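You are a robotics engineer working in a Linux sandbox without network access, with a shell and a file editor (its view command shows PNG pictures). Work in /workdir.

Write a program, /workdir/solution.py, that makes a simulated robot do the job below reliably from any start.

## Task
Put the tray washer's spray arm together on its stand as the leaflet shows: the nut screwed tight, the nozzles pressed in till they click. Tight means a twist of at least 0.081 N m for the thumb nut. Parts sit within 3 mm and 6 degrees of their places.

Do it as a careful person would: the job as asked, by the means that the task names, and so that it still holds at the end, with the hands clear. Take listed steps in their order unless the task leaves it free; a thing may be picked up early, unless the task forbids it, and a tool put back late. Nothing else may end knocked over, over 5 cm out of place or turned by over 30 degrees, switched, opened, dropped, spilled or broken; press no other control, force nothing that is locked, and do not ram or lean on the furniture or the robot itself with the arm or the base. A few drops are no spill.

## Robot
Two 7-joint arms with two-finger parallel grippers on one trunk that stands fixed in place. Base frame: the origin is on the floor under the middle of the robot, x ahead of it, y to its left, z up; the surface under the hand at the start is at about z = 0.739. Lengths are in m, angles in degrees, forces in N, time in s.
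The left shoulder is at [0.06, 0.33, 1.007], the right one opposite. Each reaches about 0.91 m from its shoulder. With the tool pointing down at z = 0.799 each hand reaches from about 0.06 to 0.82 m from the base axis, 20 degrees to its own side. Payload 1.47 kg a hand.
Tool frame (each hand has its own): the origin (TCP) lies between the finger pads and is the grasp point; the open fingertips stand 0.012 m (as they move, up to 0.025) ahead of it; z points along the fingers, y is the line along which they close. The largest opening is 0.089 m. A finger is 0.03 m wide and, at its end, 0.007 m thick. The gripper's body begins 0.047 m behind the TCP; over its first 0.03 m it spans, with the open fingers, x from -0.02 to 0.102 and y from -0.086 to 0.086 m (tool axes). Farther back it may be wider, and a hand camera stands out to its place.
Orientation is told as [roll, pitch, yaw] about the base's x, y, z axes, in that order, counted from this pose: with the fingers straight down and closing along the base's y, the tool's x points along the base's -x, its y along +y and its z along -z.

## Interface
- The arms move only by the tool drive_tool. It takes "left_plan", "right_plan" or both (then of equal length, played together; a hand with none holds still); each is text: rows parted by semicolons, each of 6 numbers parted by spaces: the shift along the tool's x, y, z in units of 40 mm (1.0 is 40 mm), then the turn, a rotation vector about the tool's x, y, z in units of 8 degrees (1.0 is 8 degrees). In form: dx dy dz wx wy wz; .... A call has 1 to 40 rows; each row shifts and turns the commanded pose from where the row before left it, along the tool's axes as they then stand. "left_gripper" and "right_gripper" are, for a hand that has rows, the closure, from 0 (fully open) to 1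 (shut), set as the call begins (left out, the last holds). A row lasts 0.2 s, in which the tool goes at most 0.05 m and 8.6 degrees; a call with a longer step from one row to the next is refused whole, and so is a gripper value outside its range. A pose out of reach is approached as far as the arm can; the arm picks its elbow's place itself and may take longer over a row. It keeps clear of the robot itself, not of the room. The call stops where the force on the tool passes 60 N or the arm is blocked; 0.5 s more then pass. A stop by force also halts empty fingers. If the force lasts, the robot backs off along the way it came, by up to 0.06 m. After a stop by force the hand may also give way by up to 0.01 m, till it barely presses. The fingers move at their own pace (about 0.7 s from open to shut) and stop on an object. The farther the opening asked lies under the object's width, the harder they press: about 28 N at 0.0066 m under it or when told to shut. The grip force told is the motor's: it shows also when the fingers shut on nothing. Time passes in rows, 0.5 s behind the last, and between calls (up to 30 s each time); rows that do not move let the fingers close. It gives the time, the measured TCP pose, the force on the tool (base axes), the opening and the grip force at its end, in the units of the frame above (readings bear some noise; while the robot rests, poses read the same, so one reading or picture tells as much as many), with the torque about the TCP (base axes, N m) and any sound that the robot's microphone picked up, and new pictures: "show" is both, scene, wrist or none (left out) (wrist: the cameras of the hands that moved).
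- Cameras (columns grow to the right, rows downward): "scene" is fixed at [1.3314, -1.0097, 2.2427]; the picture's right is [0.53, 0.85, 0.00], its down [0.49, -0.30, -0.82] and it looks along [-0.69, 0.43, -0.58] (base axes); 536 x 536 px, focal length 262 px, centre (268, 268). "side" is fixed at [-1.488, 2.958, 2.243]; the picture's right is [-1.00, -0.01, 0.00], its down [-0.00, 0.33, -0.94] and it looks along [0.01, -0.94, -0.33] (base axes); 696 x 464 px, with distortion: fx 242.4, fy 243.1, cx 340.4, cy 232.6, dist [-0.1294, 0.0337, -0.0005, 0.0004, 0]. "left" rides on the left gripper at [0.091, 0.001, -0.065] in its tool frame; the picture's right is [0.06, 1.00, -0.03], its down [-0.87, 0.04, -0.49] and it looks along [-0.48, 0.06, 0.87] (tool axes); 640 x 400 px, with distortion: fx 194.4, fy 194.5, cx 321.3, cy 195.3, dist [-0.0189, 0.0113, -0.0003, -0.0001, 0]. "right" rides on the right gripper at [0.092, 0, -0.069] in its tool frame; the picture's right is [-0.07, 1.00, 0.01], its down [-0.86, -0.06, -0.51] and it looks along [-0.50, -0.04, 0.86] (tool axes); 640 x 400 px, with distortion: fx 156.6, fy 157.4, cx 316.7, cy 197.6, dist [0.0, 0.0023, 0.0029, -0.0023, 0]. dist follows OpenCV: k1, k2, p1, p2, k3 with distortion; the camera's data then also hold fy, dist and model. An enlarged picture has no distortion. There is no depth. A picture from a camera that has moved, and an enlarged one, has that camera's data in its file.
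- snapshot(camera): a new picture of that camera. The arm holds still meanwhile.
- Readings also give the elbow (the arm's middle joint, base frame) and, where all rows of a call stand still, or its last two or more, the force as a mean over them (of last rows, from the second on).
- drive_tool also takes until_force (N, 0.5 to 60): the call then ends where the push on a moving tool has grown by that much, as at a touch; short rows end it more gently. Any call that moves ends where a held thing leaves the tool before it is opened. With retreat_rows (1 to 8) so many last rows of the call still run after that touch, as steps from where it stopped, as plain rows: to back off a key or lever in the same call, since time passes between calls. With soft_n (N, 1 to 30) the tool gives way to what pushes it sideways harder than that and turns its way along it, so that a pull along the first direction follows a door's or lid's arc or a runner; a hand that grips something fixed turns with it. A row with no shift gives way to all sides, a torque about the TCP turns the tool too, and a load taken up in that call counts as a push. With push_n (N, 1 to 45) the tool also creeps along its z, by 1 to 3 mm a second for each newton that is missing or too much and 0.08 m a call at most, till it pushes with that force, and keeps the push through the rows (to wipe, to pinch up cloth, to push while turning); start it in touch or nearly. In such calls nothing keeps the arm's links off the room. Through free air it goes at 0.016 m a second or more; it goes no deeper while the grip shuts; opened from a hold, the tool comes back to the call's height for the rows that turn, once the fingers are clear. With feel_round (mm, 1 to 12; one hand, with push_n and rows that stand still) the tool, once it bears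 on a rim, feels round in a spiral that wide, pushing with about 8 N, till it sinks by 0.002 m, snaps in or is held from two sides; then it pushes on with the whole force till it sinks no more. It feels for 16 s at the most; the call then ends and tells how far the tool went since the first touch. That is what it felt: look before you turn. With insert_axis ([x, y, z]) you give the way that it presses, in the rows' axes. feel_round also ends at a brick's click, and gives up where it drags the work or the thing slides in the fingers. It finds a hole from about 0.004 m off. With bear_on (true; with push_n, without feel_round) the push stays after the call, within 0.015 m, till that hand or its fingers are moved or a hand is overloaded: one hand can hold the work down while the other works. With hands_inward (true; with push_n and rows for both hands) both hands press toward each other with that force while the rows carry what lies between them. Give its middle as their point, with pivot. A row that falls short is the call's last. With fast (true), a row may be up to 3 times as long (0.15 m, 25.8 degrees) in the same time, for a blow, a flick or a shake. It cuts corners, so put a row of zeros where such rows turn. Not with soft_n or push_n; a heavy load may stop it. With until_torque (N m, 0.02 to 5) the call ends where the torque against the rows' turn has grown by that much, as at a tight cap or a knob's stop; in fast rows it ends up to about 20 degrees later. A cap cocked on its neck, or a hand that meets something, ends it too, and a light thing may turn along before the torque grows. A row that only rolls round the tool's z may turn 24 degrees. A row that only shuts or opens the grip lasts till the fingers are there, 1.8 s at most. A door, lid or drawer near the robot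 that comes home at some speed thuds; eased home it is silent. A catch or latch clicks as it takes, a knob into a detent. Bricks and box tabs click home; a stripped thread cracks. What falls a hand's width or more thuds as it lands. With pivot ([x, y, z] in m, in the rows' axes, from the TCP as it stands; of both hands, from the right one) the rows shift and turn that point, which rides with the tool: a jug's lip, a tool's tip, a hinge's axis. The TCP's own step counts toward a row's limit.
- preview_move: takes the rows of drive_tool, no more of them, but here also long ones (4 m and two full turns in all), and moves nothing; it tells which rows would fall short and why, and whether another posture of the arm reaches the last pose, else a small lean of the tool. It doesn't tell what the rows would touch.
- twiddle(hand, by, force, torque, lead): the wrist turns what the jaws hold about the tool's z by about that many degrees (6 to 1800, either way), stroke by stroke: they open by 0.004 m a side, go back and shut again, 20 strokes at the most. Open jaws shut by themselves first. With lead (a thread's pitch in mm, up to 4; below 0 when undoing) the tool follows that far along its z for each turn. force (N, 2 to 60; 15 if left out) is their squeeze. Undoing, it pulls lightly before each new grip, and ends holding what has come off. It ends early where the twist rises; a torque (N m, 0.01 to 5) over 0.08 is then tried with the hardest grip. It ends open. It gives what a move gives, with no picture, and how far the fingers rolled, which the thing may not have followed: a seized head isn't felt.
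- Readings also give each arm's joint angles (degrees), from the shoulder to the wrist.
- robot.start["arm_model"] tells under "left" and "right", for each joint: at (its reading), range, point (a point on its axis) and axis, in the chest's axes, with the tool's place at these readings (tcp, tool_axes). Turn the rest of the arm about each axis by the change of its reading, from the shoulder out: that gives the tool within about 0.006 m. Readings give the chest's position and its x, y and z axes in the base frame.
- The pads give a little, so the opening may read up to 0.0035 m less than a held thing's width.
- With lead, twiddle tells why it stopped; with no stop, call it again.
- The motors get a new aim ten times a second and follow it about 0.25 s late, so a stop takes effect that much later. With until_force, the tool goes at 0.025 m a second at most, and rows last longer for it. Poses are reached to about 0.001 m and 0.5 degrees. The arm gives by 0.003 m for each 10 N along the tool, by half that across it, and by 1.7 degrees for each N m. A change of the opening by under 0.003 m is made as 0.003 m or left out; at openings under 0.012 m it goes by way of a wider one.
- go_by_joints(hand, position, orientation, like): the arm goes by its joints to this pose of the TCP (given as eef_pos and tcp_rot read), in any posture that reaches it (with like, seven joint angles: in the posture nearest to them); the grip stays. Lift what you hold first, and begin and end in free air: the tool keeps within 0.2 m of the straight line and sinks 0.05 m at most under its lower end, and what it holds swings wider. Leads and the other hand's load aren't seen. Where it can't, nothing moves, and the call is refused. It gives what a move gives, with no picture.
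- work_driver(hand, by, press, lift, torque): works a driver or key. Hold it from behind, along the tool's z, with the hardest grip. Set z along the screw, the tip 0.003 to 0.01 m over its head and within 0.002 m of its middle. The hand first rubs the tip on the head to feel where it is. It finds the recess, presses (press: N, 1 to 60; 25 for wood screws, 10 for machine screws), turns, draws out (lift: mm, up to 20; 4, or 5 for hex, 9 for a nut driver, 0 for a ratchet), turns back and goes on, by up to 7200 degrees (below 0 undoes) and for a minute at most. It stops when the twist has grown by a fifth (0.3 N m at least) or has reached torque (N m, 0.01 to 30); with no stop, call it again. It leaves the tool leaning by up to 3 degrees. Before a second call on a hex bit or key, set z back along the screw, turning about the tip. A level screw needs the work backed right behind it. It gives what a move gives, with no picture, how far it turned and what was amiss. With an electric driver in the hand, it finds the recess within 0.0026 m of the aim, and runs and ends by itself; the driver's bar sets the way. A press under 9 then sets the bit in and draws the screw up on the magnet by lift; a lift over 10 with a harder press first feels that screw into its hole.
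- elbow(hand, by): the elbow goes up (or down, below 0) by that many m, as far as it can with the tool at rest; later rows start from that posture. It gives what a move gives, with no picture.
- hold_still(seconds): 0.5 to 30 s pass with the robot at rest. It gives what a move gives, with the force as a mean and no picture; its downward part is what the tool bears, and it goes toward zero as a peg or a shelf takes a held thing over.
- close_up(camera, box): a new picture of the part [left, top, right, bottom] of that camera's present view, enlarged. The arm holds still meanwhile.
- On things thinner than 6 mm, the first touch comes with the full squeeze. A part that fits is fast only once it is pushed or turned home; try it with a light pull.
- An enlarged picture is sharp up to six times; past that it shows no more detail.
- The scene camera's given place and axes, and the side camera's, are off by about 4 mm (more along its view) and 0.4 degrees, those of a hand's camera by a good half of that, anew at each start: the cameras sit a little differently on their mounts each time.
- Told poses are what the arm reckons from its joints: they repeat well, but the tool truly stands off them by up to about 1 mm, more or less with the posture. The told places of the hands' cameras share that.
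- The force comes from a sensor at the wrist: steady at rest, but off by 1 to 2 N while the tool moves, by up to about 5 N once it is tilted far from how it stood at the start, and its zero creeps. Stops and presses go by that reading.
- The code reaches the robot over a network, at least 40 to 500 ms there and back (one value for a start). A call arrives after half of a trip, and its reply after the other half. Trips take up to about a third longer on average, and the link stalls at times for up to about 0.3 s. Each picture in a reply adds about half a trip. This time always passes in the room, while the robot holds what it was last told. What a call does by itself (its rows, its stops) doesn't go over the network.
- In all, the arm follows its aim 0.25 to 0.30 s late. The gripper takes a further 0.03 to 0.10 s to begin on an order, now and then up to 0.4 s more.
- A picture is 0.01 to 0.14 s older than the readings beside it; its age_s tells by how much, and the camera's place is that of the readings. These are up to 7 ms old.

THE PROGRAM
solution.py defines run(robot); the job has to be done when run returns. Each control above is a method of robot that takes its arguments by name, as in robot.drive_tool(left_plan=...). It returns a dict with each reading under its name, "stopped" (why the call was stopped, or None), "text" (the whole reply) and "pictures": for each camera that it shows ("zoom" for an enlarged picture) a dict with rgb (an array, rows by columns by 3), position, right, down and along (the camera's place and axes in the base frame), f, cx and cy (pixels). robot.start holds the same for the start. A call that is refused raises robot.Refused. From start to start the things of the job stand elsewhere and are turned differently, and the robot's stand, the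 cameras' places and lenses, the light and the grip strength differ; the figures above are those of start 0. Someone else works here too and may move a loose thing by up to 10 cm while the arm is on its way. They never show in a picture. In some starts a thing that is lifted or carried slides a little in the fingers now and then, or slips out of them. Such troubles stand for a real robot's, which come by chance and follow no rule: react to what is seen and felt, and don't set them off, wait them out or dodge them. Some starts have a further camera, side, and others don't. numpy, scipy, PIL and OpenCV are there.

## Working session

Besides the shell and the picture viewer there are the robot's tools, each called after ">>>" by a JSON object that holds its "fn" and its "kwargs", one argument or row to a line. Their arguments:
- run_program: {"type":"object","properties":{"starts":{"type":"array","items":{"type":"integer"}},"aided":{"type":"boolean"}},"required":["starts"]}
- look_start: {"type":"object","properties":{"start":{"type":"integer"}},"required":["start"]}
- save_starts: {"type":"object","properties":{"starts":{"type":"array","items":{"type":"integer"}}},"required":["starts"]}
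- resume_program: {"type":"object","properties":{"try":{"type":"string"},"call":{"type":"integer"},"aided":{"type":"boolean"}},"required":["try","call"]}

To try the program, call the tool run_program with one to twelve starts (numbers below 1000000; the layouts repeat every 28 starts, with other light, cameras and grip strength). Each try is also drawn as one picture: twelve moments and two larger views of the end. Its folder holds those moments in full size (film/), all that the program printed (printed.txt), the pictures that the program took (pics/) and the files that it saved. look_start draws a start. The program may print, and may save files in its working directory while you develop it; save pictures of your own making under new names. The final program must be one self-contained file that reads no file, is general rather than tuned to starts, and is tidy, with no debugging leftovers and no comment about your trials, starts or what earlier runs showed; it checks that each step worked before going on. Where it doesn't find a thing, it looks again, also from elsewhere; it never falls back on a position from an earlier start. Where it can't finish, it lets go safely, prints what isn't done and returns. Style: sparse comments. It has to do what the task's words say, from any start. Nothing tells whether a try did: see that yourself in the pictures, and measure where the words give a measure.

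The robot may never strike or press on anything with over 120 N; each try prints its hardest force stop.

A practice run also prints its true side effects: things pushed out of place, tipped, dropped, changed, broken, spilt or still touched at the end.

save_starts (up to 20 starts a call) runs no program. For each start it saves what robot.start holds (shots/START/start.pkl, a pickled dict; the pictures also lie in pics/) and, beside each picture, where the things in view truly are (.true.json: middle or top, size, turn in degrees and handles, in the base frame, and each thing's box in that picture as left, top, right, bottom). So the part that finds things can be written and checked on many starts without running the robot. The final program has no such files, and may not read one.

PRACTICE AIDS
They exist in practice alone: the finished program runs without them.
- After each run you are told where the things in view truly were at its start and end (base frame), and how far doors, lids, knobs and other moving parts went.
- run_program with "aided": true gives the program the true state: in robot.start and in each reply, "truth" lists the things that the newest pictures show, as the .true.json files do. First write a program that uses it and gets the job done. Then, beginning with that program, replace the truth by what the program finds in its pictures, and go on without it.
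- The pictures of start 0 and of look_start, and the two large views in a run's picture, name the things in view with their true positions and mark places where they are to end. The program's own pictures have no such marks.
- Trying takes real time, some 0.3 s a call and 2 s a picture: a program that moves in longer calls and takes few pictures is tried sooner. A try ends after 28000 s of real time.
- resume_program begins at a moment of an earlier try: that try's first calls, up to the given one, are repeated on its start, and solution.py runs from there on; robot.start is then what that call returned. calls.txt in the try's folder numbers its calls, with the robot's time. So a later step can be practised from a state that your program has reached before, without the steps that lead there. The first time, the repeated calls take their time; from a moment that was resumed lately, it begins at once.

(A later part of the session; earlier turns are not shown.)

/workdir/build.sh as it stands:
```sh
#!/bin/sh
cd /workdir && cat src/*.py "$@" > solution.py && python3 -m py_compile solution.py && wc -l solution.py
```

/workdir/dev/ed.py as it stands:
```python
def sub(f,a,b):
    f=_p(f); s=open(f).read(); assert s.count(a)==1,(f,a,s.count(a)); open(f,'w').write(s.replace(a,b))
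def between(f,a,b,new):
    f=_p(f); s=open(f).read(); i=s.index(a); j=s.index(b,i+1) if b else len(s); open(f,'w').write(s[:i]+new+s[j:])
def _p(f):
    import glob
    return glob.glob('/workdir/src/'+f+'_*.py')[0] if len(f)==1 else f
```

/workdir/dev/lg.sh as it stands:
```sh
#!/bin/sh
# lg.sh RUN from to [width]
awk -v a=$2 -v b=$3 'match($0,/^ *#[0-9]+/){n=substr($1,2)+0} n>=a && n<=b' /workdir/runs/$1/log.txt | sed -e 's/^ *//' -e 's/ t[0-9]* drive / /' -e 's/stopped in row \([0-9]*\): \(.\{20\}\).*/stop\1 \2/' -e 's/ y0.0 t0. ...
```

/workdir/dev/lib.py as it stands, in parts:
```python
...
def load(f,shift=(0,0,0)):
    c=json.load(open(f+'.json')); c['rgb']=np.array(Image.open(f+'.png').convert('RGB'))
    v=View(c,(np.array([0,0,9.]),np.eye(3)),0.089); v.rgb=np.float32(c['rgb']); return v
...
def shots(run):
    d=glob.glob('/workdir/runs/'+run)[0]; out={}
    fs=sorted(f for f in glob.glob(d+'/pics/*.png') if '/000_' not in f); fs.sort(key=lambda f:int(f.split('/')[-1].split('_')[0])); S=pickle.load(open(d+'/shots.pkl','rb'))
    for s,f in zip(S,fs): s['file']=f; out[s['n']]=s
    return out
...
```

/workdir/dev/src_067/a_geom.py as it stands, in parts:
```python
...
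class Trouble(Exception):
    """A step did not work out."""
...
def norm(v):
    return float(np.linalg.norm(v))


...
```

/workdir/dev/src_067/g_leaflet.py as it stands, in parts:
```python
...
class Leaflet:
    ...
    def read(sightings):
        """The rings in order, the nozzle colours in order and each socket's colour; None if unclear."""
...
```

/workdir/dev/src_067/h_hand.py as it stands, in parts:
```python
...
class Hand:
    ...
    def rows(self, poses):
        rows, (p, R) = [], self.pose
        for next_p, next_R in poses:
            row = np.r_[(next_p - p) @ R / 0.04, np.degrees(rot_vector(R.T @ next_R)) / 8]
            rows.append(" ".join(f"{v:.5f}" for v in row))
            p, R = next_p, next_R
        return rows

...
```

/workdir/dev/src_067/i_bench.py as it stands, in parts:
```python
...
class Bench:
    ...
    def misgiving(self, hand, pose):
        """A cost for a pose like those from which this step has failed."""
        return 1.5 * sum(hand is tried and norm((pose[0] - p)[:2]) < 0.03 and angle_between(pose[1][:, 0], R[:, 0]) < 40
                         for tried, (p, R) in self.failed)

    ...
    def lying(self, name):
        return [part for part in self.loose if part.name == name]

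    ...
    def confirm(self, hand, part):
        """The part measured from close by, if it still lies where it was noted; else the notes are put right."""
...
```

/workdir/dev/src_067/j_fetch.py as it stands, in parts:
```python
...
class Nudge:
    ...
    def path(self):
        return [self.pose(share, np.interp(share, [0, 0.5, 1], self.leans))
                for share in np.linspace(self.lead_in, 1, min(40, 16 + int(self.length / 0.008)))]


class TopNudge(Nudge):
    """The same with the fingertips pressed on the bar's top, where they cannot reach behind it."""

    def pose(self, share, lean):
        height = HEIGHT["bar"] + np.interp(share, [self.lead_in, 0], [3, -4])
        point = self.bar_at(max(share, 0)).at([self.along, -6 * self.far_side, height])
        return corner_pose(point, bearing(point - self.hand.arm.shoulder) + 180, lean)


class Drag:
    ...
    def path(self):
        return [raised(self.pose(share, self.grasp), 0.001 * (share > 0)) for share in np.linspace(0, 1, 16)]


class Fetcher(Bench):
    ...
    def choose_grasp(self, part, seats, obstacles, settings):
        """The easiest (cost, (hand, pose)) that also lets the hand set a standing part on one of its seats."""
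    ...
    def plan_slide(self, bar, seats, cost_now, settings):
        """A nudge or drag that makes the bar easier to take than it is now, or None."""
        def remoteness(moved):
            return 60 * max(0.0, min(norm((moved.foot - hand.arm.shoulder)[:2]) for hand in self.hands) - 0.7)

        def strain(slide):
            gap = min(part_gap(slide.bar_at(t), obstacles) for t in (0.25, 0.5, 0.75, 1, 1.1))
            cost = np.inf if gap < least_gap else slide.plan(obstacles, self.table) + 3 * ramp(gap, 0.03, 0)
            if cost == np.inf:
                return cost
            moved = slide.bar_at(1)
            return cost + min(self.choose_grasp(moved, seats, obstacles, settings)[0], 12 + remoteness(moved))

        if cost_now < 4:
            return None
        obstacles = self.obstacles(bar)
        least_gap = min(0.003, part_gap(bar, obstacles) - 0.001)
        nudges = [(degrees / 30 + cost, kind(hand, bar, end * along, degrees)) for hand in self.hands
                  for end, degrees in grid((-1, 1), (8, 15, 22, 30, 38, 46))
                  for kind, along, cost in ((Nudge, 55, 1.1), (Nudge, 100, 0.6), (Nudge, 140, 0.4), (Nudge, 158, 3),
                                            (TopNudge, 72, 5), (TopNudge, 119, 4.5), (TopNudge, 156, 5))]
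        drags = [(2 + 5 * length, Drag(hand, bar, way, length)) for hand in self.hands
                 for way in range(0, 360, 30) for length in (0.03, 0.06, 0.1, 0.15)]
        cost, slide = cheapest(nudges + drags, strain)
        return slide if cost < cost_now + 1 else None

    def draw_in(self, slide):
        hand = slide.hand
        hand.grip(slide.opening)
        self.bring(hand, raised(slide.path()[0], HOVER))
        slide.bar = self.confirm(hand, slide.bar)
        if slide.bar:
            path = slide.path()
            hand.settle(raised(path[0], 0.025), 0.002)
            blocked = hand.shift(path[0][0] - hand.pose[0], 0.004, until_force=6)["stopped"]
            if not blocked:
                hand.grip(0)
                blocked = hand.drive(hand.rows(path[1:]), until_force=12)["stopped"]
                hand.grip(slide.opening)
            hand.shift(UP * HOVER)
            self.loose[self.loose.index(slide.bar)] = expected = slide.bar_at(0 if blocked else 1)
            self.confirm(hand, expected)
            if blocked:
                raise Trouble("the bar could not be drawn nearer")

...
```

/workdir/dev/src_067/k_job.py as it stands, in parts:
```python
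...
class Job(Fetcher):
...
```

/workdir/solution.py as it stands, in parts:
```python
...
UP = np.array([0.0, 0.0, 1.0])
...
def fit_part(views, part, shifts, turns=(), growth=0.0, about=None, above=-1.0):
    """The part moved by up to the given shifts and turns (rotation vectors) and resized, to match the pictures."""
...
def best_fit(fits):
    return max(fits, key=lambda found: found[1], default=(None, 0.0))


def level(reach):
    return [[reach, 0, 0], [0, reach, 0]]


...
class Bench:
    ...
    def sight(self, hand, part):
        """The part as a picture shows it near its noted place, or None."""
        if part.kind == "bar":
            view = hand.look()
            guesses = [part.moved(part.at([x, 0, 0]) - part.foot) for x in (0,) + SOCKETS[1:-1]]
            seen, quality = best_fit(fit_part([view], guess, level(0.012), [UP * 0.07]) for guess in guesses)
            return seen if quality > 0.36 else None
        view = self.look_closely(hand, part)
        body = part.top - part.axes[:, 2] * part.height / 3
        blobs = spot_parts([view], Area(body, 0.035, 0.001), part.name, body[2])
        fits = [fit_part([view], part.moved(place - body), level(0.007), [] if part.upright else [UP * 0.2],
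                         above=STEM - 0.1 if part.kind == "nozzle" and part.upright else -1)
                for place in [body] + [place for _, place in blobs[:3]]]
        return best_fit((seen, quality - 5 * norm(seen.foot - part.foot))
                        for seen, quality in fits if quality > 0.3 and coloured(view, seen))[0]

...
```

View /workdir/runs/068_start294/film.png

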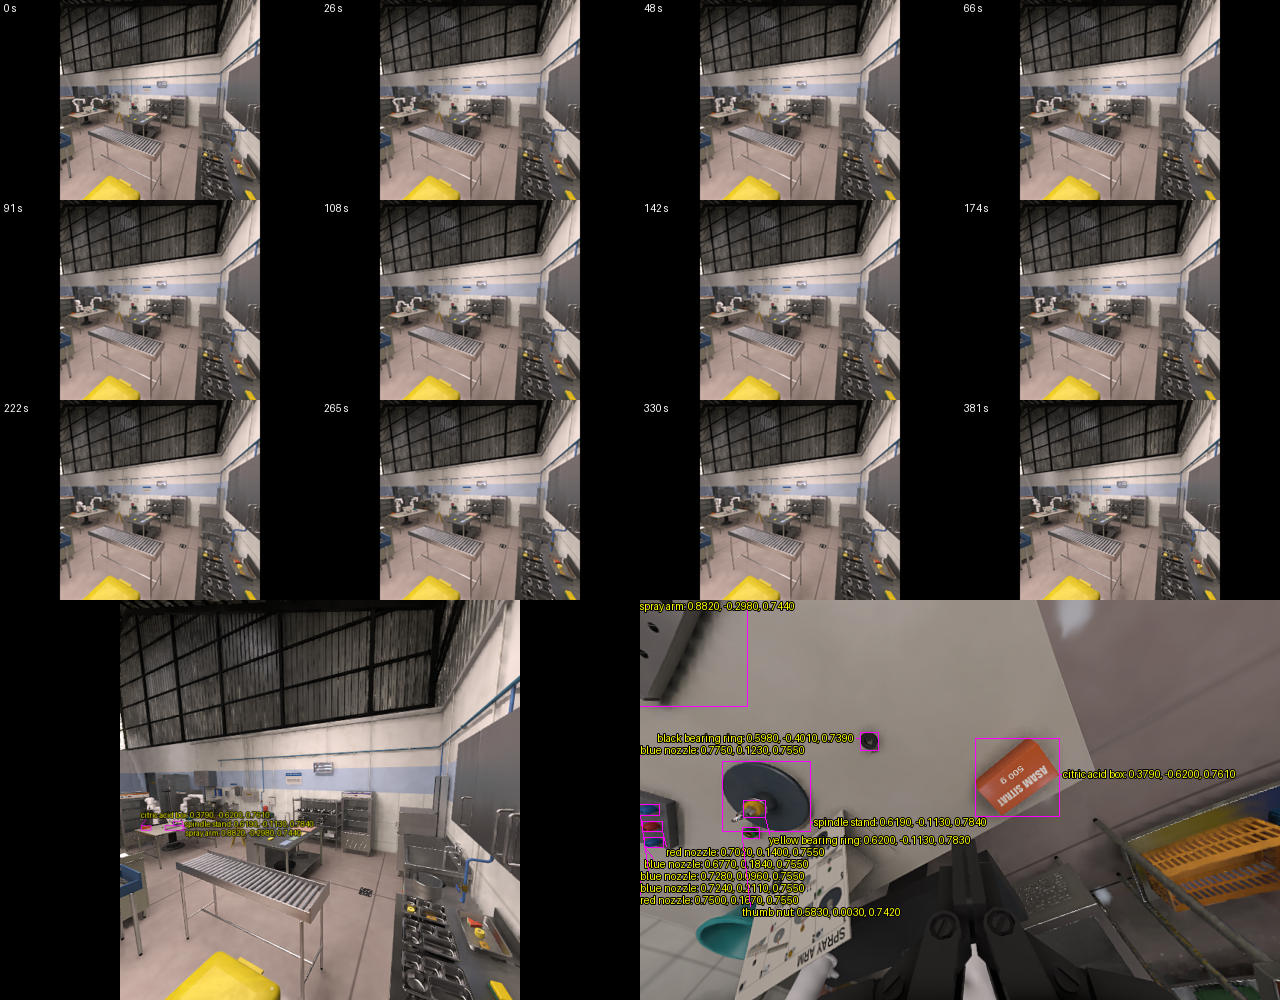

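```bash
cd /workdir && python3 - <<'E'
import cv2,numpy as np
d='runs/068_start294/pics/'
ims=[cv2.imread(d+n+'.png') for n in ('094_right','103_right','143_right','152_right')]
cv2.imwrite('pics/a.png',np.vstack([np.hstack(ims[:2]),np.hstack(ims[2:])]))
E
cat runs/068_start294/pics/094_right.json | tr -d ' \n'; echo; sed -n '70,95p' runs/068_start294/calls.txt | tr '\n' ';'; cat dev/lib.py
```

```text
{"position":[0.8972,-0.1684,0.9396],"right":[0.0859,-0.995,-0.0527],"down":[-0.9963,-0.0858,-0.0026],"along":[-0.002,0.0528,-0.9986],"f":213.6,"cx":307.5,"cy":208.5,"fy":214.4,"dist":[-0.0065,0.024,-0.0001,0.0004,0],"model":"radial","age_s":0.101}
70 115.1 s drive_tool;71 117.3 s drive_tool;72 124.0 s drive_tool;73 126.1 s go_by_joints;74 127.7 s hold_still;75 128.0 s snapshot;76 129.8 s drive_tool;77 132.1 s drive_tool;78 133.1 s drive_tool;79 141.5 s drive_tool;80 142.5 s drive_tool;81 144.0 s drive_tool;82 144.3 s snapshot;83 144.9 s snapshot;84 147.0 s drive_tool;85 148.6 s drive_tool;86 152.9 s go_by_joints;87 154.5 s hold_still;88 154.8 s snapshot;89 156.7 s go_by_joints;90 158.3 s hold_still;91 158.6 s snapshot;92 159.1 s close_up;93 163.6 s go_by_joints;94 165.2 s hold_still;95 165.4 s snapshot;import glob,pickle,re,sys,time
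for _f in sorted(glob.glob('/workdir/src/*.py')): exec(compile(open(_f).read(),_f,'exec'))
from PIL import Image
np.set_printoptions(precision=4,suppress=True,linewidth=160)
def tool_of(read,h):
    return np.array(read[h+'_eef_pos']),Rotation.from_euler('xyz',read[h+'_tcp_rot'],degrees=True).as_matrix()@TOOL_DOWN,read[h+'_width']
SURV={int(re.search(r'start(\d+)',f).group(1)):f for f in sorted(glob.glob('/workdir/runs/01[34]*/survey.pkl'))}
def survey(n):
    D=pickle.load(open(SURV[n],'rb')); V={}
    for p in D['pics']:
        if p['cam'] in('scene','side'): continue
        h=p['cam'] if p['cam']!='zoom' else p['tag'][4:]
        t=tool_of(p['read'],h); v=View(p['pic'],t[:2],t[2]); v.rgb=np.float32(p['pic']['rgb']); v.hand=h; v.read=p['read']; V[(p['tag'] if p['cam']!='zoom' else p['tag'][:4])+h[0].upper()]=v
    T={}
    for t in D['truth']: T.setdefault(t['name'],[]).append(t)
    return V,T,D
def mont(ims,cols,name='/workdir/pics/a.png',scale=1):
    ims=[Image.fromarray(np.clip(i,0,255).astype(np.uint8)) for i in ims]
    ims=[i.resize((int(i.width*scale),int(i.height*scale)),Image.LANCZOS) for i in ims]
    w=max(i.width for i in ims);h=max(i.height for i in ims)
    M=Image.new('RGB',(w*cols,h*((len(ims)+cols-1)//cols)))
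    for k,i in enumerate(ims): M.paste(i,(k%cols*w,k//cols*h))
    M.save(name)
def label(im,t):
    im=np.ascontiguousarray(np.clip(im,0,255).astype(np.uint8)); cv2.putText(im,str(t),(3,16),0,0.55,(255,0,255),2); return im
import json
def load(f,shift=(0,0,0)):
    c=json.load(open(f+'.json')); c['rgb']=np.array(Image.open(f+'.png').convert('RGB'))
    v=View(c,(np.array([0,0,9.]),np.eye(3)),0.089); v.rgb=np.float32(c['rgb']); return v
def draw(v,*outs,gain=1.3,k=1):
    im=np.ascontiguousarray(np.clip(v.rgb*gain,0,255).astype(np.uint8)); im=cv2.resize(im,None,fx=k,fy=k)
    for o in outs:
        if isinstance(o,Part): o=o.outline(v)
        for u in v.project(o[0])[np.broadcast_to(o[2],len(o[0]))]:
            if abs(u).max()<2000: cv2.circle(im,tuple(np.round(((u+.5)*k-.5)*16).astype(int)),20,(255,0,255),-1,cv2.LINE_AA,4)
    return im
CAL=sorted(glob.glob('/workdir/runs/01[56]*/calib.pkl'))
def calib(f):
    D=pickle.load(open(f,'rb')); out=[]
    for p in D['pics']:
        v=View(p['pic'],p['pose'],p['opening']); v.rgb=np.float32(p['pic']['rgb']); v.tag=p['tag']; v.hand=p['hand']; v.pic=p['pic']
        if 'truth' in p:
            t=p['truth']; v.part=Part(v.tag,at_height(t['centre'],t['foot_top_z'][0]),D['s'],turn(UP,t['yaw']))
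        out.append(v)
    return out
def snap(v,o,rng=5):
    P,Tn,vis=o; px=v.project(P); al=unit(v.project(P+1e-4*Tn)-px); ac=al[:,::-1]*[1,-1]
    t=np.linspace(-rng,rng,8*rng+1); line=px[:,None]+ac[:,None]*t[None,:,None]
    g=np.linalg.norm(sum(v.sample(v.tone,line+ac[:,None]+al[:,None]*k)-v.sample(v.tone,line-ac[:,None]+al[:,None]*k) for k in(-2,0,2)),axis=2)/3
    i=g.argmax(1); ok=vis&v.shows(P)&(g.max(1)>.06)&(i>0)&(i<len(t)-1)&v.frames(P,rng+4)
    return np.where(ok)[0],line[np.arange(len(i)),i][ok],ac[ok]
def shots(run):
    d=glob.glob('/workdir/runs/'+run)[0]; out={}
    fs=sorted(f for f in glob.glob(d+'/pics/*.png') if '/000_' not in f); fs.sort(key=lambda f:int(f.split('/')[-1].split('_')[0])); S=pickle.load(open(d+'/shots.pkl','rb'))
    for s,f in zip(S,fs): s['file']=f; out[s['n']]=s
    return out
def shot(s):
    rgb=np.array(Image.open(s['file']).convert('RGB')); v=View({**s['pic'],'rgb':rgb},s['pose'],s['opening']); v.rgb=np.float32(rgb); v.s=s
    v.fits=[Part(*f[:4]) for f in s['fits']]; return v
def state(run,n=None):
    D=pickle.load(open(f'/workdir/runs/{run}/states.pkl','rb')); D=D[n or min(D)]
    def obj(o):
        if isinstance(o,tuple) and o[0] in('Part','Leaflet'): x=object.__new__(globals()[o[0]]); vars(x).update(o[1]); return x
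        return [obj(x) for x in o] if isinstance(o,list) else o
    class R: start=pickle.load(open('/workdir/shots/0/start.pkl','rb'))
    J=Job(R); J.rig.state.update(D.pop('state'))
    for h,held,m in zip(J.hands,D.pop('held'),D.pop('mounts')): h.held=obj(held); vars(h.mount).update(m); h.arm=Kinematics(J.rig.state['arm_model'][h.name],np.array(J.rig.state['chest position']))
    for k,v in D.items(): setattr(J,k,obj(v))
    return J
def rebuild(run):
    S=shots(run); t=open(f'/workdir/runs/{run}/log.txt').read().split('= survey')[0]; ns=[int(n) for n in re.findall(r'#(\d+) (?:snap|close)',t)]
    vs=[shot(S[n]) for n in ns if S[n]['opening']>.08]
    class R: start=pickle.load(open('/workdir/shots/0/start.pkl','rb'))
    J=Job(R); last=S[max(S)]; f=[f for n in sorted(S)[:14] for f in S[n]['fits']][-1]; J.stand=Part(*f[:4]); J.table=J.stand.foot[2]; J.scale=J.stand.scale
    J.leaflet=Leaflet.spot(vs,J.table); clear=[J.unblocked(v) for v in vs]; J.clutter=spot_clutter(clear,J.table); J.take_stock(clear,Area(),COUNTS); J.views=vs
    return J
```

View /workdir/pics/a.png

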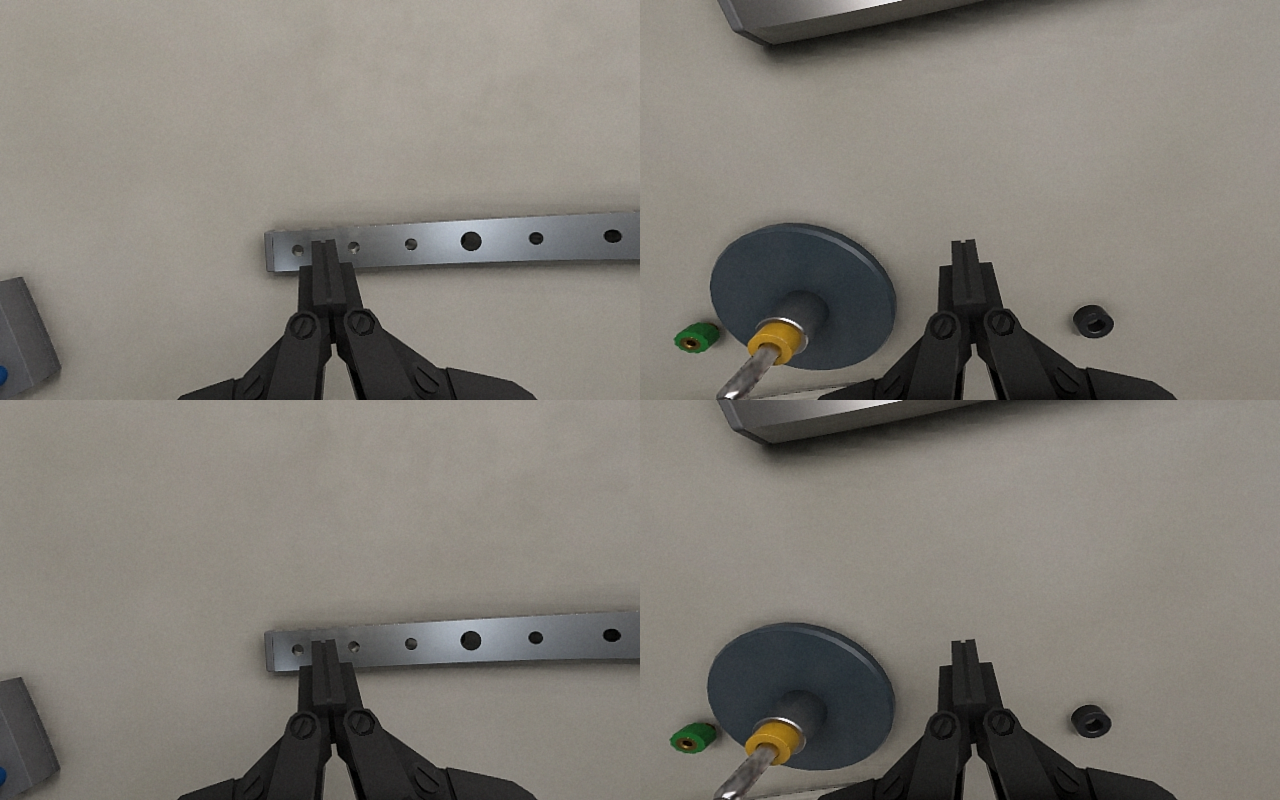

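```bash
cd /workdir && cat > dev/two.py <<'E'


_steps = Job.steps
Job.steps = lambda s: itertools.islice(_steps(s), 2)
_drive = Hand.drive
def _d(s, rows, **o):
    if o.get('until_force') != 12: return _drive(s, rows, **o)
    for i in range(0, len(rows), 4): r = _drive(s, rows[i:i + 4], **o)
    return r
Hand.drive = _d
E
./build.sh dev/trace.py dev/two.py
```

```text
2260 solution.py
```

>>> {"fn": "run_program", "kwargs": {
  "starts": [294],
  "aided": true
}}

```text
start 294: the program ran to its end; ended at 414 s after 256 calls; force stops 0; side effects: none; picture: runs/069_start294/film.png
truly, at the start (base frame, m): spindle stand middle [0.619, -0.113, 0.784], turned 93.0 degrees; yellow bearing ring middle [0.496, -0.321, 0.739], turned 87.0 degrees; black bearing ring middle [0.598, -0.401, 0.739], turned 60.0 degrees; spray arm middle [0.881, -0.298, 0.744], turned 99.0 degrees; red nozzle middle [0.702, 0.14, 0.755], turned 0.0 degrees; blue nozzle middle [0.775, 0.123, 0.755], turned 81.0 degrees; blue nozzle middle [0.677, 0.184, 0.755], turned -167.0 degrees; blue nozzle middle [0.728, 0.096, 0.755], turned 55.0 degrees; blue nozzle middle [0.724, 0.211, 0.755], turned -123.0 degrees; red nozzle middle [0.75, 0.167, 0.755], turned 156.0 degrees; thumb nut middle [0.583, 0.003, 0.742], turned 93.0 degrees; leaflet middle [0.392, -0.055, 0.858], turned 99.0 degrees
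truly, at the end (base frame, m): spindle stand middle [0.619, -0.113, 0.784], turned 93.0 degrees; yellow bearing ring middle [0.619, -0.114, 0.783], turned 103.0 degrees; black bearing ring middle [0.598, -0.401, 0.739], turned 60.0 degrees; spray arm middle [0.882, -0.298, 0.744], turned 99.0 degrees; red nozzle middle [0.702, 0.14, 0.755], turned 0.0 degrees; blue nozzle middle [0.775, 0.123, 0.755], turned 81.0 degrees; blue nozzle middle [0.677, 0.184, 0.755], turned -167.0 degrees; blue nozzle middle [0.728, 0.096, 0.755], turned 55.0 degrees; blue nozzle middle [0.724, 0.211, 0.755], turned -123.0 degrees; red nozzle middle [0.75, 0.167, 0.755], turned 156.0 degrees; thumb nut middle [0.583, 0.003, 0.742], turned 93.0 degrees; citric acid box middle [0.379, -0.62, 0.761], turned 101.0 degrees
#254 the bar was not found
Stopped: the bar was not found. Not done: putting on the bar.
```

```bash
cd /workdir && grep -n -E "feel|mount|measure_stand" runs/069_start294/log.txt | head; sh dev/lg.sh 069_start294 71 90 170 | grep -v "^fit"
```

```text
41: > measure_stand 
54:  > feel right [0.6192 -0.1135 0.8334]
61:  = feel -0.000799 
375:mount ['[-2.16 -1.91 -1.67 -0.21]', '[0.91 -0.57 -1.5 -0.37]']
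#71 r  p[620.1 -113.9 864.1] r[0 0 150] F[0.5 0.1 -0.1] w32.8 T0.01 
= present (<yellow [619 -113.3 783.2]>, ([619.7 -113.5 804.5] y150 l0)) 
> lower right 0.808
#72 r until_force=6 p[619.2 -113.1 842.1] r[0 0 150] F[0.1 -0.1 0] w32.8 T0.01 stop10 the force on the too
#73 r  p[619.5 -113.1 840.3] r[0 0 150] F[-1.3 1.3 0.6] w32.8 T0.0 
#74 r  p[619.2 -113.3 838.3] r[0 0 150] F[-0.5 0.9 0.5] w32.8 T0.01 
#75 r  p[619.1 -113.3 836.2] r[0 0 150] F[-0.1 0.2 0.5] w32.8 T0.0 
#76 r  p[619.1 -113.3 836.2] r[0 0 150] F[-0.1 -0.1 0.2] w32.8 T0.01 
#77 r until_force=6 p[619.4 -113.2 804.3] r[-0 0 150] F[-1.6 -0.9 4.6] w32.8 T0.01 
= lower True 
#78 r gripper=0.474 p[619.1 -113.3 804.2] r[0 0 150] F[0.3 -0.2 0.2] w46.8 T0.01 
#79 r  p[619.2 -113 892.3] r[0 0 150] F[0.1 -0.4 -0.6] w46.8 T0.01 
> thread bar False
> fetch bar .
> plan_slide <bar [881 -296 743.7] y99.0 t0.0 err[0 2 -0.3] tt0> (9) inf .
= plan_slide TopNudge right 119 38 (-30, -10, -10) -> <bar [792.2 -343.2 743.7] y137.0 t0.0> (cpu 5)
> draw_in TopNudge right 119 38 (-30, -10, -10) -> <bar [792.2 -343.2 743.7] y137.0 t0.0>
#80 r gripper=1 p[619.2 -113 892.1] r[0 0 150] F[0.2 -0.4 -0.1] w0.0 T0.01 
#81 t134 go_by r  p[856.3 -176.2 860.5] r[0 30 -169] F[1.7 -0.4 2] w0.0 T0.05 
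#82 t135 go_by r  p[856.3 -176.2 840.3] r[0 30 -169] F[1.4 -0.7 1.3] w0.0 T0.07 
#83 t0 hold 
> confirm right <bar [881 -296 743.7] y99.0 t0.0 err[0 2 -0.3] tt0>
#84 snapshot r
= confirm <bar [881.5 -298.1 743.7] y98.9 t0.0 err[0.5 -0.1 -0.3] tt0> 
#85 r  p[856.9 -177.1 811.3] r[-0 30 -170] F[1.4 -0.4 1.7] w0.0 T0.06 
#86 r until_force=6 p[856.8 -177.9 784.5] r[-0 30 -170] F[1.6 -0.2 1.7] w0.0 T0.04 
#87 r gripper=1 p[856.7 -177.9 784.6] r[-0 30 -170] F[1.5 -0.2 1.8] w0.0 T0.03 
#88 r until_force=12 p[847.2 -180.2 782.2] r[0 28 -169] F[3.4 -0.3 5.1] w0.0 T0.08 
#89 r until_force=12 p[827.8 -185.1 778.2] r[0 23 -169] F[1.2 -0.1 1.5] w0.0 T0.02 
#90 r until_force=12 p[810.2 -191.8 777.2] r[0 18 -169] F[0.9 -0.3 1.1] w0.0 T0.03 
```

```bash
cd /workdir && python3 - <<'E'
exec(open('dev/ed.py').read())
sub('j','(TopNudge, 72, 5), (TopNudge, 119, 4.5), (TopNudge, 156, 5))]','(TopNudge, 72, 31), (TopNudge, 119, 30), (TopNudge, 156, 31))]')
sub('j','''            return cost + min(self.choose_grasp(moved, seats, obstacles, settings)[0], 12 + remoteness(moved))''',
'''            return (cost + self.misgiving(slide.hand, slide.path()[0])
                    + min(self.choose_grasp(moved, seats, obstacles, settings)[0], 12 + remoteness(moved)))''')
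sub('j','''            if blocked:
                raise Trouble("the bar could not be drawn nearer")''','''            if blocked or not self.lying("bar"):
                raise Trouble("the bar could not be drawn nearer")''')
sub('j','''"""The same with the fingertips pressed on the bar's top, where they cannot reach behind it."""''',
'''"""A last resort where the fingertips cannot reach behind the bar: they draw it by friction on its top."""''')
E
./build.sh dev/trace.py; nohup python3 dev/plan2.py 60 260 > /tmp/p2.txt 2>&1 &
```

```text
2251 solution.py
```

>>> {"fn": "run_program", "kwargs": {
  "starts": [294],
  "aided": true
}}

```text
start 294: the program ran to its end; ended at 894 s after 592 calls; force stops 0; side effects: none; picture: runs/070_start294/film.png
truly, at the start (base frame, m): spindle stand middle [0.619, -0.113, 0.784], turned 93.0 degrees; yellow bearing ring middle [0.496, -0.321, 0.739], turned 87.0 degrees; black bearing ring middle [0.598, -0.401, 0.739], turned 60.0 degrees; spray arm middle [0.881, -0.298, 0.744], turned 99.0 degrees; red nozzle middle [0.702, 0.14, 0.755], turned 0.0 degrees; blue nozzle middle [0.775, 0.123, 0.755], turned 81.0 degrees; blue nozzle middle [0.677, 0.184, 0.755], turned -167.0 degrees; blue nozzle middle [0.728, 0.096, 0.755], turned 55.0 degrees; blue nozzle middle [0.724, 0.211, 0.755], turned -123.0 degrees; red nozzle middle [0.75, 0.167, 0.755], turned 156.0 degrees; thumb nut middle [0.583, 0.003, 0.742], turned 93.0 degrees; leaflet middle [0.392, -0.055, 0.858], turned 99.0 degrees
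truly, at the end (base frame, m): spindle stand middle [0.619, -0.113, 0.784], turned 93.0 degrees; yellow bearing ring middle [0.62, -0.113, 0.783], turned 151.0 degrees; black bearing ring middle [0.62, -0.114, 0.813], turned 144.0 degrees; spray arm middle [0.62, -0.113, 0.799], turned 121.0 degrees; red nozzle middle [0.696, -0.238, 0.811], turned -89.0 degrees; blue nozzle middle [0.569, -0.03, 0.812], turned 52.0 degrees; blue nozzle middle [0.594, -0.072, 0.812], turned 177.0 degrees; blue nozzle middle [0.671, -0.196, 0.811], turned 147.0 degrees; blue nozzle middle [0.645, -0.155, 0.811], turned -120.0 degrees; red nozzle middle [0.544, 0.011, 0.811], turned 111.0 degrees; thumb nut middle [0.619, -0.113, 0.828], turned 132.0 degrees; citric acid box middle [0.379, -0.62, 0.761], turned 101.0 degrees
#94 the bar could not be drawn nearer
#106 the bar could not be drawn nearer
#118 the bar could not be drawn nearer
#167 the fingers missed the green nut
The spray arm is assembled.
```

```bash
cd /workdir; pgrep -af plan2 | wc -l; grep -E "= plan_slide" runs/070_start294/log.txt | cut -c1-150; sh dev/lg.sh 070_start294 84 96 170 | grep -v -E "^fit|hold"; echo ....; sh dev/lg.sh 070_start294 158 172 170 | grep -v -E "hold"
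```

```text
0
  = plan_slide Nudge right -55 38 (-45, -25, -10) -> <bar [781.9 -278.5 743.9] y61.0 t0.0> 
  = plan_slide Nudge right -100 46 (-45, -15, -10) -> <bar [756.9 -220.1 743.9] y52.8 t0.0> 
  = plan_slide Nudge right -140 22 (-25, -10, -10) -> <bar [771.4 -283.7 743.9] y62.0 t0.0> 
  = plan_slide Nudge right -140 15 (-15, -10, -10) -> <bar [764.1 -279.2 743.9] y58.5 t0.0> 
#84 t137 go_by r  p[919.1 -344.5 827.7] r[-0 45 178] F[2.7 0.3 1.7] w0.0 T-0.04 
> confirm right <bar [874 -249.6 743.9] y98.8 t0.0>
#86 snapshot r
= confirm <bar [873.8 -249 743.9] y98.8 t0.0> 
#87 r  p[917.9 -344.3 797.3] r[0 45 179] F[2.8 0.2 1.9] w0.0 T-0.03 
#88 r until_force=6 p[919.6 -343.6 773.3] r[0 45 179] F[2.3 0.3 2] w0.0 T-0.04 
#89 r gripper=1 p[919.5 -343.6 773.2] r[0 45 179] F[2.3 0.1 1.9] w0.0 T-0.02 
#90 r until_force=12 p[847.7 -356.2 776.5] r[-1 26 178] F[1.8 -0.2 1.6] w0.0 T0.01 stop16 the force on the too
#91 r gripper=1 p[847.9 -356.2 776.5] r[-1 26 178] F[1.5 -0.1 1.5] w0.0 T0.01 
#92 r  p[848.1 -355.2 831.3] r[-0 26 178] F[1.6 0 1.6] w0.0 T0.0 
> confirm right <bar [873.8 -249 743.9] y98.8 t0.0>
#93 snapshot r
> look_round right <bar [873.8 -249 743.9] y98.8 t0.0>
#94 snapshot r
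> take_stock (.) . (bar)
!! draw_in Trouble('the bar could not be drawn nearer')
> back_off 
> thread bar True
> fetch bar .
> plan_slide <bar [827.8 -301 743.9] y84.0 t0.0 err[0.8 -1 -0.1] tt0> (9) inf .
= plan_slide Nudge right -140 22 (-25, -10, -10) -> <bar [771.4 -283.7 743.9] y62.0 t0.0> 
> draw_in Nudge right -140 22 (-25, -10, -10) -> <bar [771.4 -283.7 743.9] y62.0 t0.0>
#95 r gripper=1 p[848.1 -355.2 831.2] r[-0 26 178] F[1.5 -0.1 1.4] w0.0 T0.01 
#96 t156 go_by r  p[846.6 -447.1 828.7] r[0 25 172] F[1.8 0 1.6] w0.0 T-0.02 
....
#158 r gripper=0.524 p[619.1 -111.8 894.8] r[0 0 -105] F[0 -0.2 0] w42.0 T0.0 
#159 t255 go_by r  p[580.7 4.4 862.7] r[0 0 -45] F[0.3 0.2 0.4] w42.0 T0.0 
#160 t256 go_by r  p[581.1 3.8 818.1] r[-0 0 -45] F[0.3 0 0.2] w42.0 T0.0 
> confirm right <green [581 4 742] err[-2 1 0] tt0>
#162 close_up r
fit <green [582.1 3.7 742] err[-0.9 0.7 0] tt0> q0.46 
fit <green [582.1 3.7 742] err[-0.9 0.7 0] tt0> q0.46 
= confirm <green [582.1 3.7 742] err[-0.9 0.7 0] tt0> 
> close_on right <green [582.1 3.7 742] err[-0.9 0.7 0] tt0> ([582.1 3.7 763] y-45 l0)
#163 r  p[581.7 4.2 792.6] r[0 0 -45] F[-0.1 0 0.2] w42.0 T0.01 
#164 r until_force=6 p[582.5 3.2 762.9] r[-0 0 -45] F[0.2 -0.2 0.2] w42.0 T0.01 
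#165 r gripper=1 p[582.4 3.2 763] r[0 0 -45] F[0.2 -0.2 0.3] w0.0 T0.01 
#166 r gripper=0.524 p[582.4 3.2 763] r[0 0 -45] F[0.3 -0.1 0.1] w42.8 T0.01 
#167 r  p[582.4 2.8 818] r[-0 0 -45] F[0.2 -0.3 -0.2] w42.8 T0.01 
!! close_on Trouble('the fingers missed the green nut')
> back_off 
> thread green True
> fetch green .
> plan_bar_turn <bar [619.1 -112.3 798.5] y70.4 t0.0 err[-0.9 0.7 -0.5] tt0> .
> take <green [582.1 3.7 742] err[-0.9 0.7 0] tt0> right ([582.1 3.7 763] y-45 l0)
#168 r gripper=0.524 p[582.5 3.1 818.3] r[-0 0 -45] F[0.2 -0.3 -0.1] w42.8 T0.01 
#169 t268 go_by r  p[582.5 3.1 818.3] r[0 0 -45] F[0.1 -0.2 -0.2] w42.8 T0.01 
> confirm right <green [582.1 3.7 742] err[-0.9 0.7 0] tt0>
#171 close_up r
fit <green [575.9 1.7 742]> q0.07 
> look_round right <green [582.1 3.7 742]>
#172 snapshot r
> take_stock (.) . (green)
> search green 0
```

```bash
cd /workdir && head /tmp/p2.txt | cut -c1-200; grep -E "examine|note_loose" runs/070_start294/log.txt | cut -c1-150; sh dev/lg.sh 070_start294 78 86 150 | grep -v hold; python3 - <<'E'
exec(open('dev/ed.py').read())
sub('j','''            self.confirm(hand, expected)
            if blocked or not self.lying("bar"):''','''            if self.confirm(hand, expected) and blocked or not self.lying("bar"):''')
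E
```

```text
ok 196 of 200 {'TopNudge': 4, 'Nudge': 96, 'Drag': 61, 'turn': 8, 'put': 0, 'retry': 4, 'nohelp': 3, 'stretch': 1, 'slant': 80}
171 Stopped: lost black {} [0.69 0.07] 0.68 2
180 Stopped: no hand can take the bar {'lean': 10, 'Nudge': 1, 'retry': 7} [ 0.72 -0.04] 0.72 1
182 Stopped: no hand can take the green nut {'lean': 20, 'retry': 7} [ 0.73 -0.06] 0.72 3
188 Stopped: no hand can take the black ring {'lean': 20, 'retry': 7} [ 0.72 -0.02] 0.73 2
   > examine <green [635 7 742] y0.0 t0.0 err[-4 1 0] tt0>
   = examine <green [637.9 6 742] y0.0 t0.0 err[-1.1 0 0] tt0> (cpu 4)
#78 t126 go_by r  p[619.4 -114.2 897.8] r[-0 0 150] F[0.5 -0.1 0] w0.0 T0.0 
#79 t128 go_by r  p[918.8 -345.1 898.4] r[-0 45 178] F[2.7 0.3 1.8] w0.0 T-0.03 
#80 t130 go_by r  p[919.2 -344.7 829.9] r[-0 45 178] F[2.8 0.4 1.9] w0.0 T-0.05 
> confirm right <bar [881 -296 743.9] y99.0 t0.0 err[0 2 -0.1] tt0>
#82 snapshot r
fit <bar [881.1 -296.5 743.9] y98.9 t0.0 err[0.1 1.5 -0.1] tt0> q0.55 
fit <bar [896.3 -393.6 743.9] y98.9 t0.0> q0.27 
fit <bar [888.8 -345.2 743.9] y98.9 t0.0> q0.34 
fit <bar [874 -249.6 743.9] y98.8 t0.0> q0.58 
> plan_slide <bar [874 -249.6 743.9] y98.8 t0.0> (9) inf .
= plan_slide Nudge right -100 46 (-45, -15, -10) -> <bar [756.9 -220.1 743.9] y52.8 t0.0> 
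> draw_in Nudge right -100 46 (-45, -15, -10) -> <bar [756.9 -220.1 743.9] y52.8 t0.0>
#83 r gripper=1 p[919.1 -344.5 827.3] r[-0 45 178] F[2.8 0.3 2] w0.0 T-0.04 
#84 t137 go_by r  p[919.1 -344.5 827.7] r[-0 45 178] F[2.7 0.3 1.7] w0.0 T-0.04 
> confirm right <bar [874 -249.6 743.9] y98.8 t0.0>
#86 snapshot r
fit <bar [873.8 -249 743.9] y98.8 t0.0> q0.61 
fit <bar [888.7 -345.3 743.9] y98.8 t0.0> q0.38 
fit <bar [881.1 -296.5 743.9] y98.8 t0.0 err[0.1 1.5 -0.1] tt0> q0.58 
fit <bar [866.9 -204.4 743.9] y98.7 t0.0> q0.30 
= confirm <bar [873.8 -249 743.9] y98.8 t0.0> 
```

```bash
cd /workdir && cat > dev/amb.py <<'E'
exec(open('/workdir/dev/lib.py').read())
rows=[]
for d in sorted(glob.glob('/workdir/runs/0[5-9]*')):
    try: S=pickle.load(open(d+'/shots.pkl','rb'))
    except Exception: continue
    for s in S:
        f=s['fits']; t=s['truth'].get('spray arm')
        if len(f)==5 and all(x[0]=='bar' and x[1][2]<s['table']+.01 for x in f) and t:
            e=[norm((x[1]-t[0]['centre'])[:2]) for x in f]; i=int(np.argmin(e))
            if e[i]<.006: rows.append((f[i][4]-max(x[4] for j,x in enumerate(f) if j!=i),i,round(f[i][4],2),d[-13:],s['n'],round(s['opening'],3)))
rows.sort(); print(len(rows)); [print('%.2f'%r[0],*r[1:]) for r in rows[:12]]; print('prior wrong'); [print('%.2f'%r[0],*r[1:]) for r in rows if r[1]][:12]
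E
python3 dev/amb.py | head -40
```

```text
207
-0.09 2 0.23 /067_start210 117 0.049
-0.03 0 0.55 /070_start294 82 0.0
-0.03 2 0.58 /070_start294 86 0.0
-0.01 0 0.86 /053_start102 96 0.049
0.01 0 0.87 /053_start102 102 0.049
0.05 0 0.56 /053_start102 64 0.0
0.06 0 0.69 s/053_start98 64 0.0
0.08 0 0.61 /064_start210 80 0.0
0.09 0 0.7 /065_start231 77 0.05
0.10 0 0.7 s/051_start63 61 0.049
0.10 0 0.71 /065_start231 84 0.049
0.10 0 0.56 /061_start101 83 0.048
prior wrong
-0.09 2 0.23 /067_start210 117 0.049
-0.03 2 0.58 /070_start294 86 0.0
0.18 3 0.7 s/051_start75 74 0.048
0.20 2 0.7 /067_start210 122 0.049
0.21 2 0.7 s/050_start73 74 0.048
0.22 3 0.68 /053_start102 99 0.049
0.23 1 0.65 s/051_start62 78 0.05
0.26 3 0.78 s/050_start75 68 0.048
0.27 3 0.79 s/050_start77 63 0.048
0.29 3 0.76 /063_start200 100 0.048
0.30 3 0.76 /063_start202 81 0.0
0.32 3 0.78 s/051_start80 68 0.047
0.33 3 0.79 s/050_start80 65 0.048
0.37 3 0.8 s/050_start74 74 0.048
0.37 4 0.79 s/051_start75 87 0.047
0.38 4 0.76 s/051_start63 71 0.049
```

```bash
cd /workdir && python3 - <<'E'
exec(open('dev/ed.py').read())
sub('i','''            seen, quality = best_fit(fit_part([view], guess, level(0.012), [UP * 0.07]) for guess in guesses)
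''','''            as_noted, *shifted = [fit_part([view], guess, level(0.012), [UP * 0.07]) for guess in guesses]
            seen, quality = best_fit([as_noted] + [(bar, quality - 0.08) for bar, quality in shifted])
''')
E
./build.sh && awk 'length>120{print "long", FNR}' solution.py; python3 - <<'E'
import re,ast,collections
s=open('/workdir/solution.py').read(); t=ast.parse(s); c=collections.Counter(re.findall(r'\w+',s))
names={n.name for n in ast.walk(t) if isinstance(n,(ast.FunctionDef,ast.ClassDef))}|{n.id for n in ast.walk(t) if isinstance(n,ast.Name) and isinstance(n.ctx,ast.Store)}|{n.attr for n in ast.walk(t) if isinstance(n,ast.Attribute) and isinstance(n.ctx,ast.Store)}
print('unused',[n for n in names if c[n]<2]); print(re.findall(r'.*(?:truth|open\(|print\().*',s))
E
rm -rf dev/src_071; cp -r src dev/src_071
```

```text
2159 solution.py
unused ['run', '__str__']
['            print("The spray arm is assembled.")', '            print(f"Stopped: {trouble}. Not done: {\', \'.join(what for what, _ in to_do)}.")']
```

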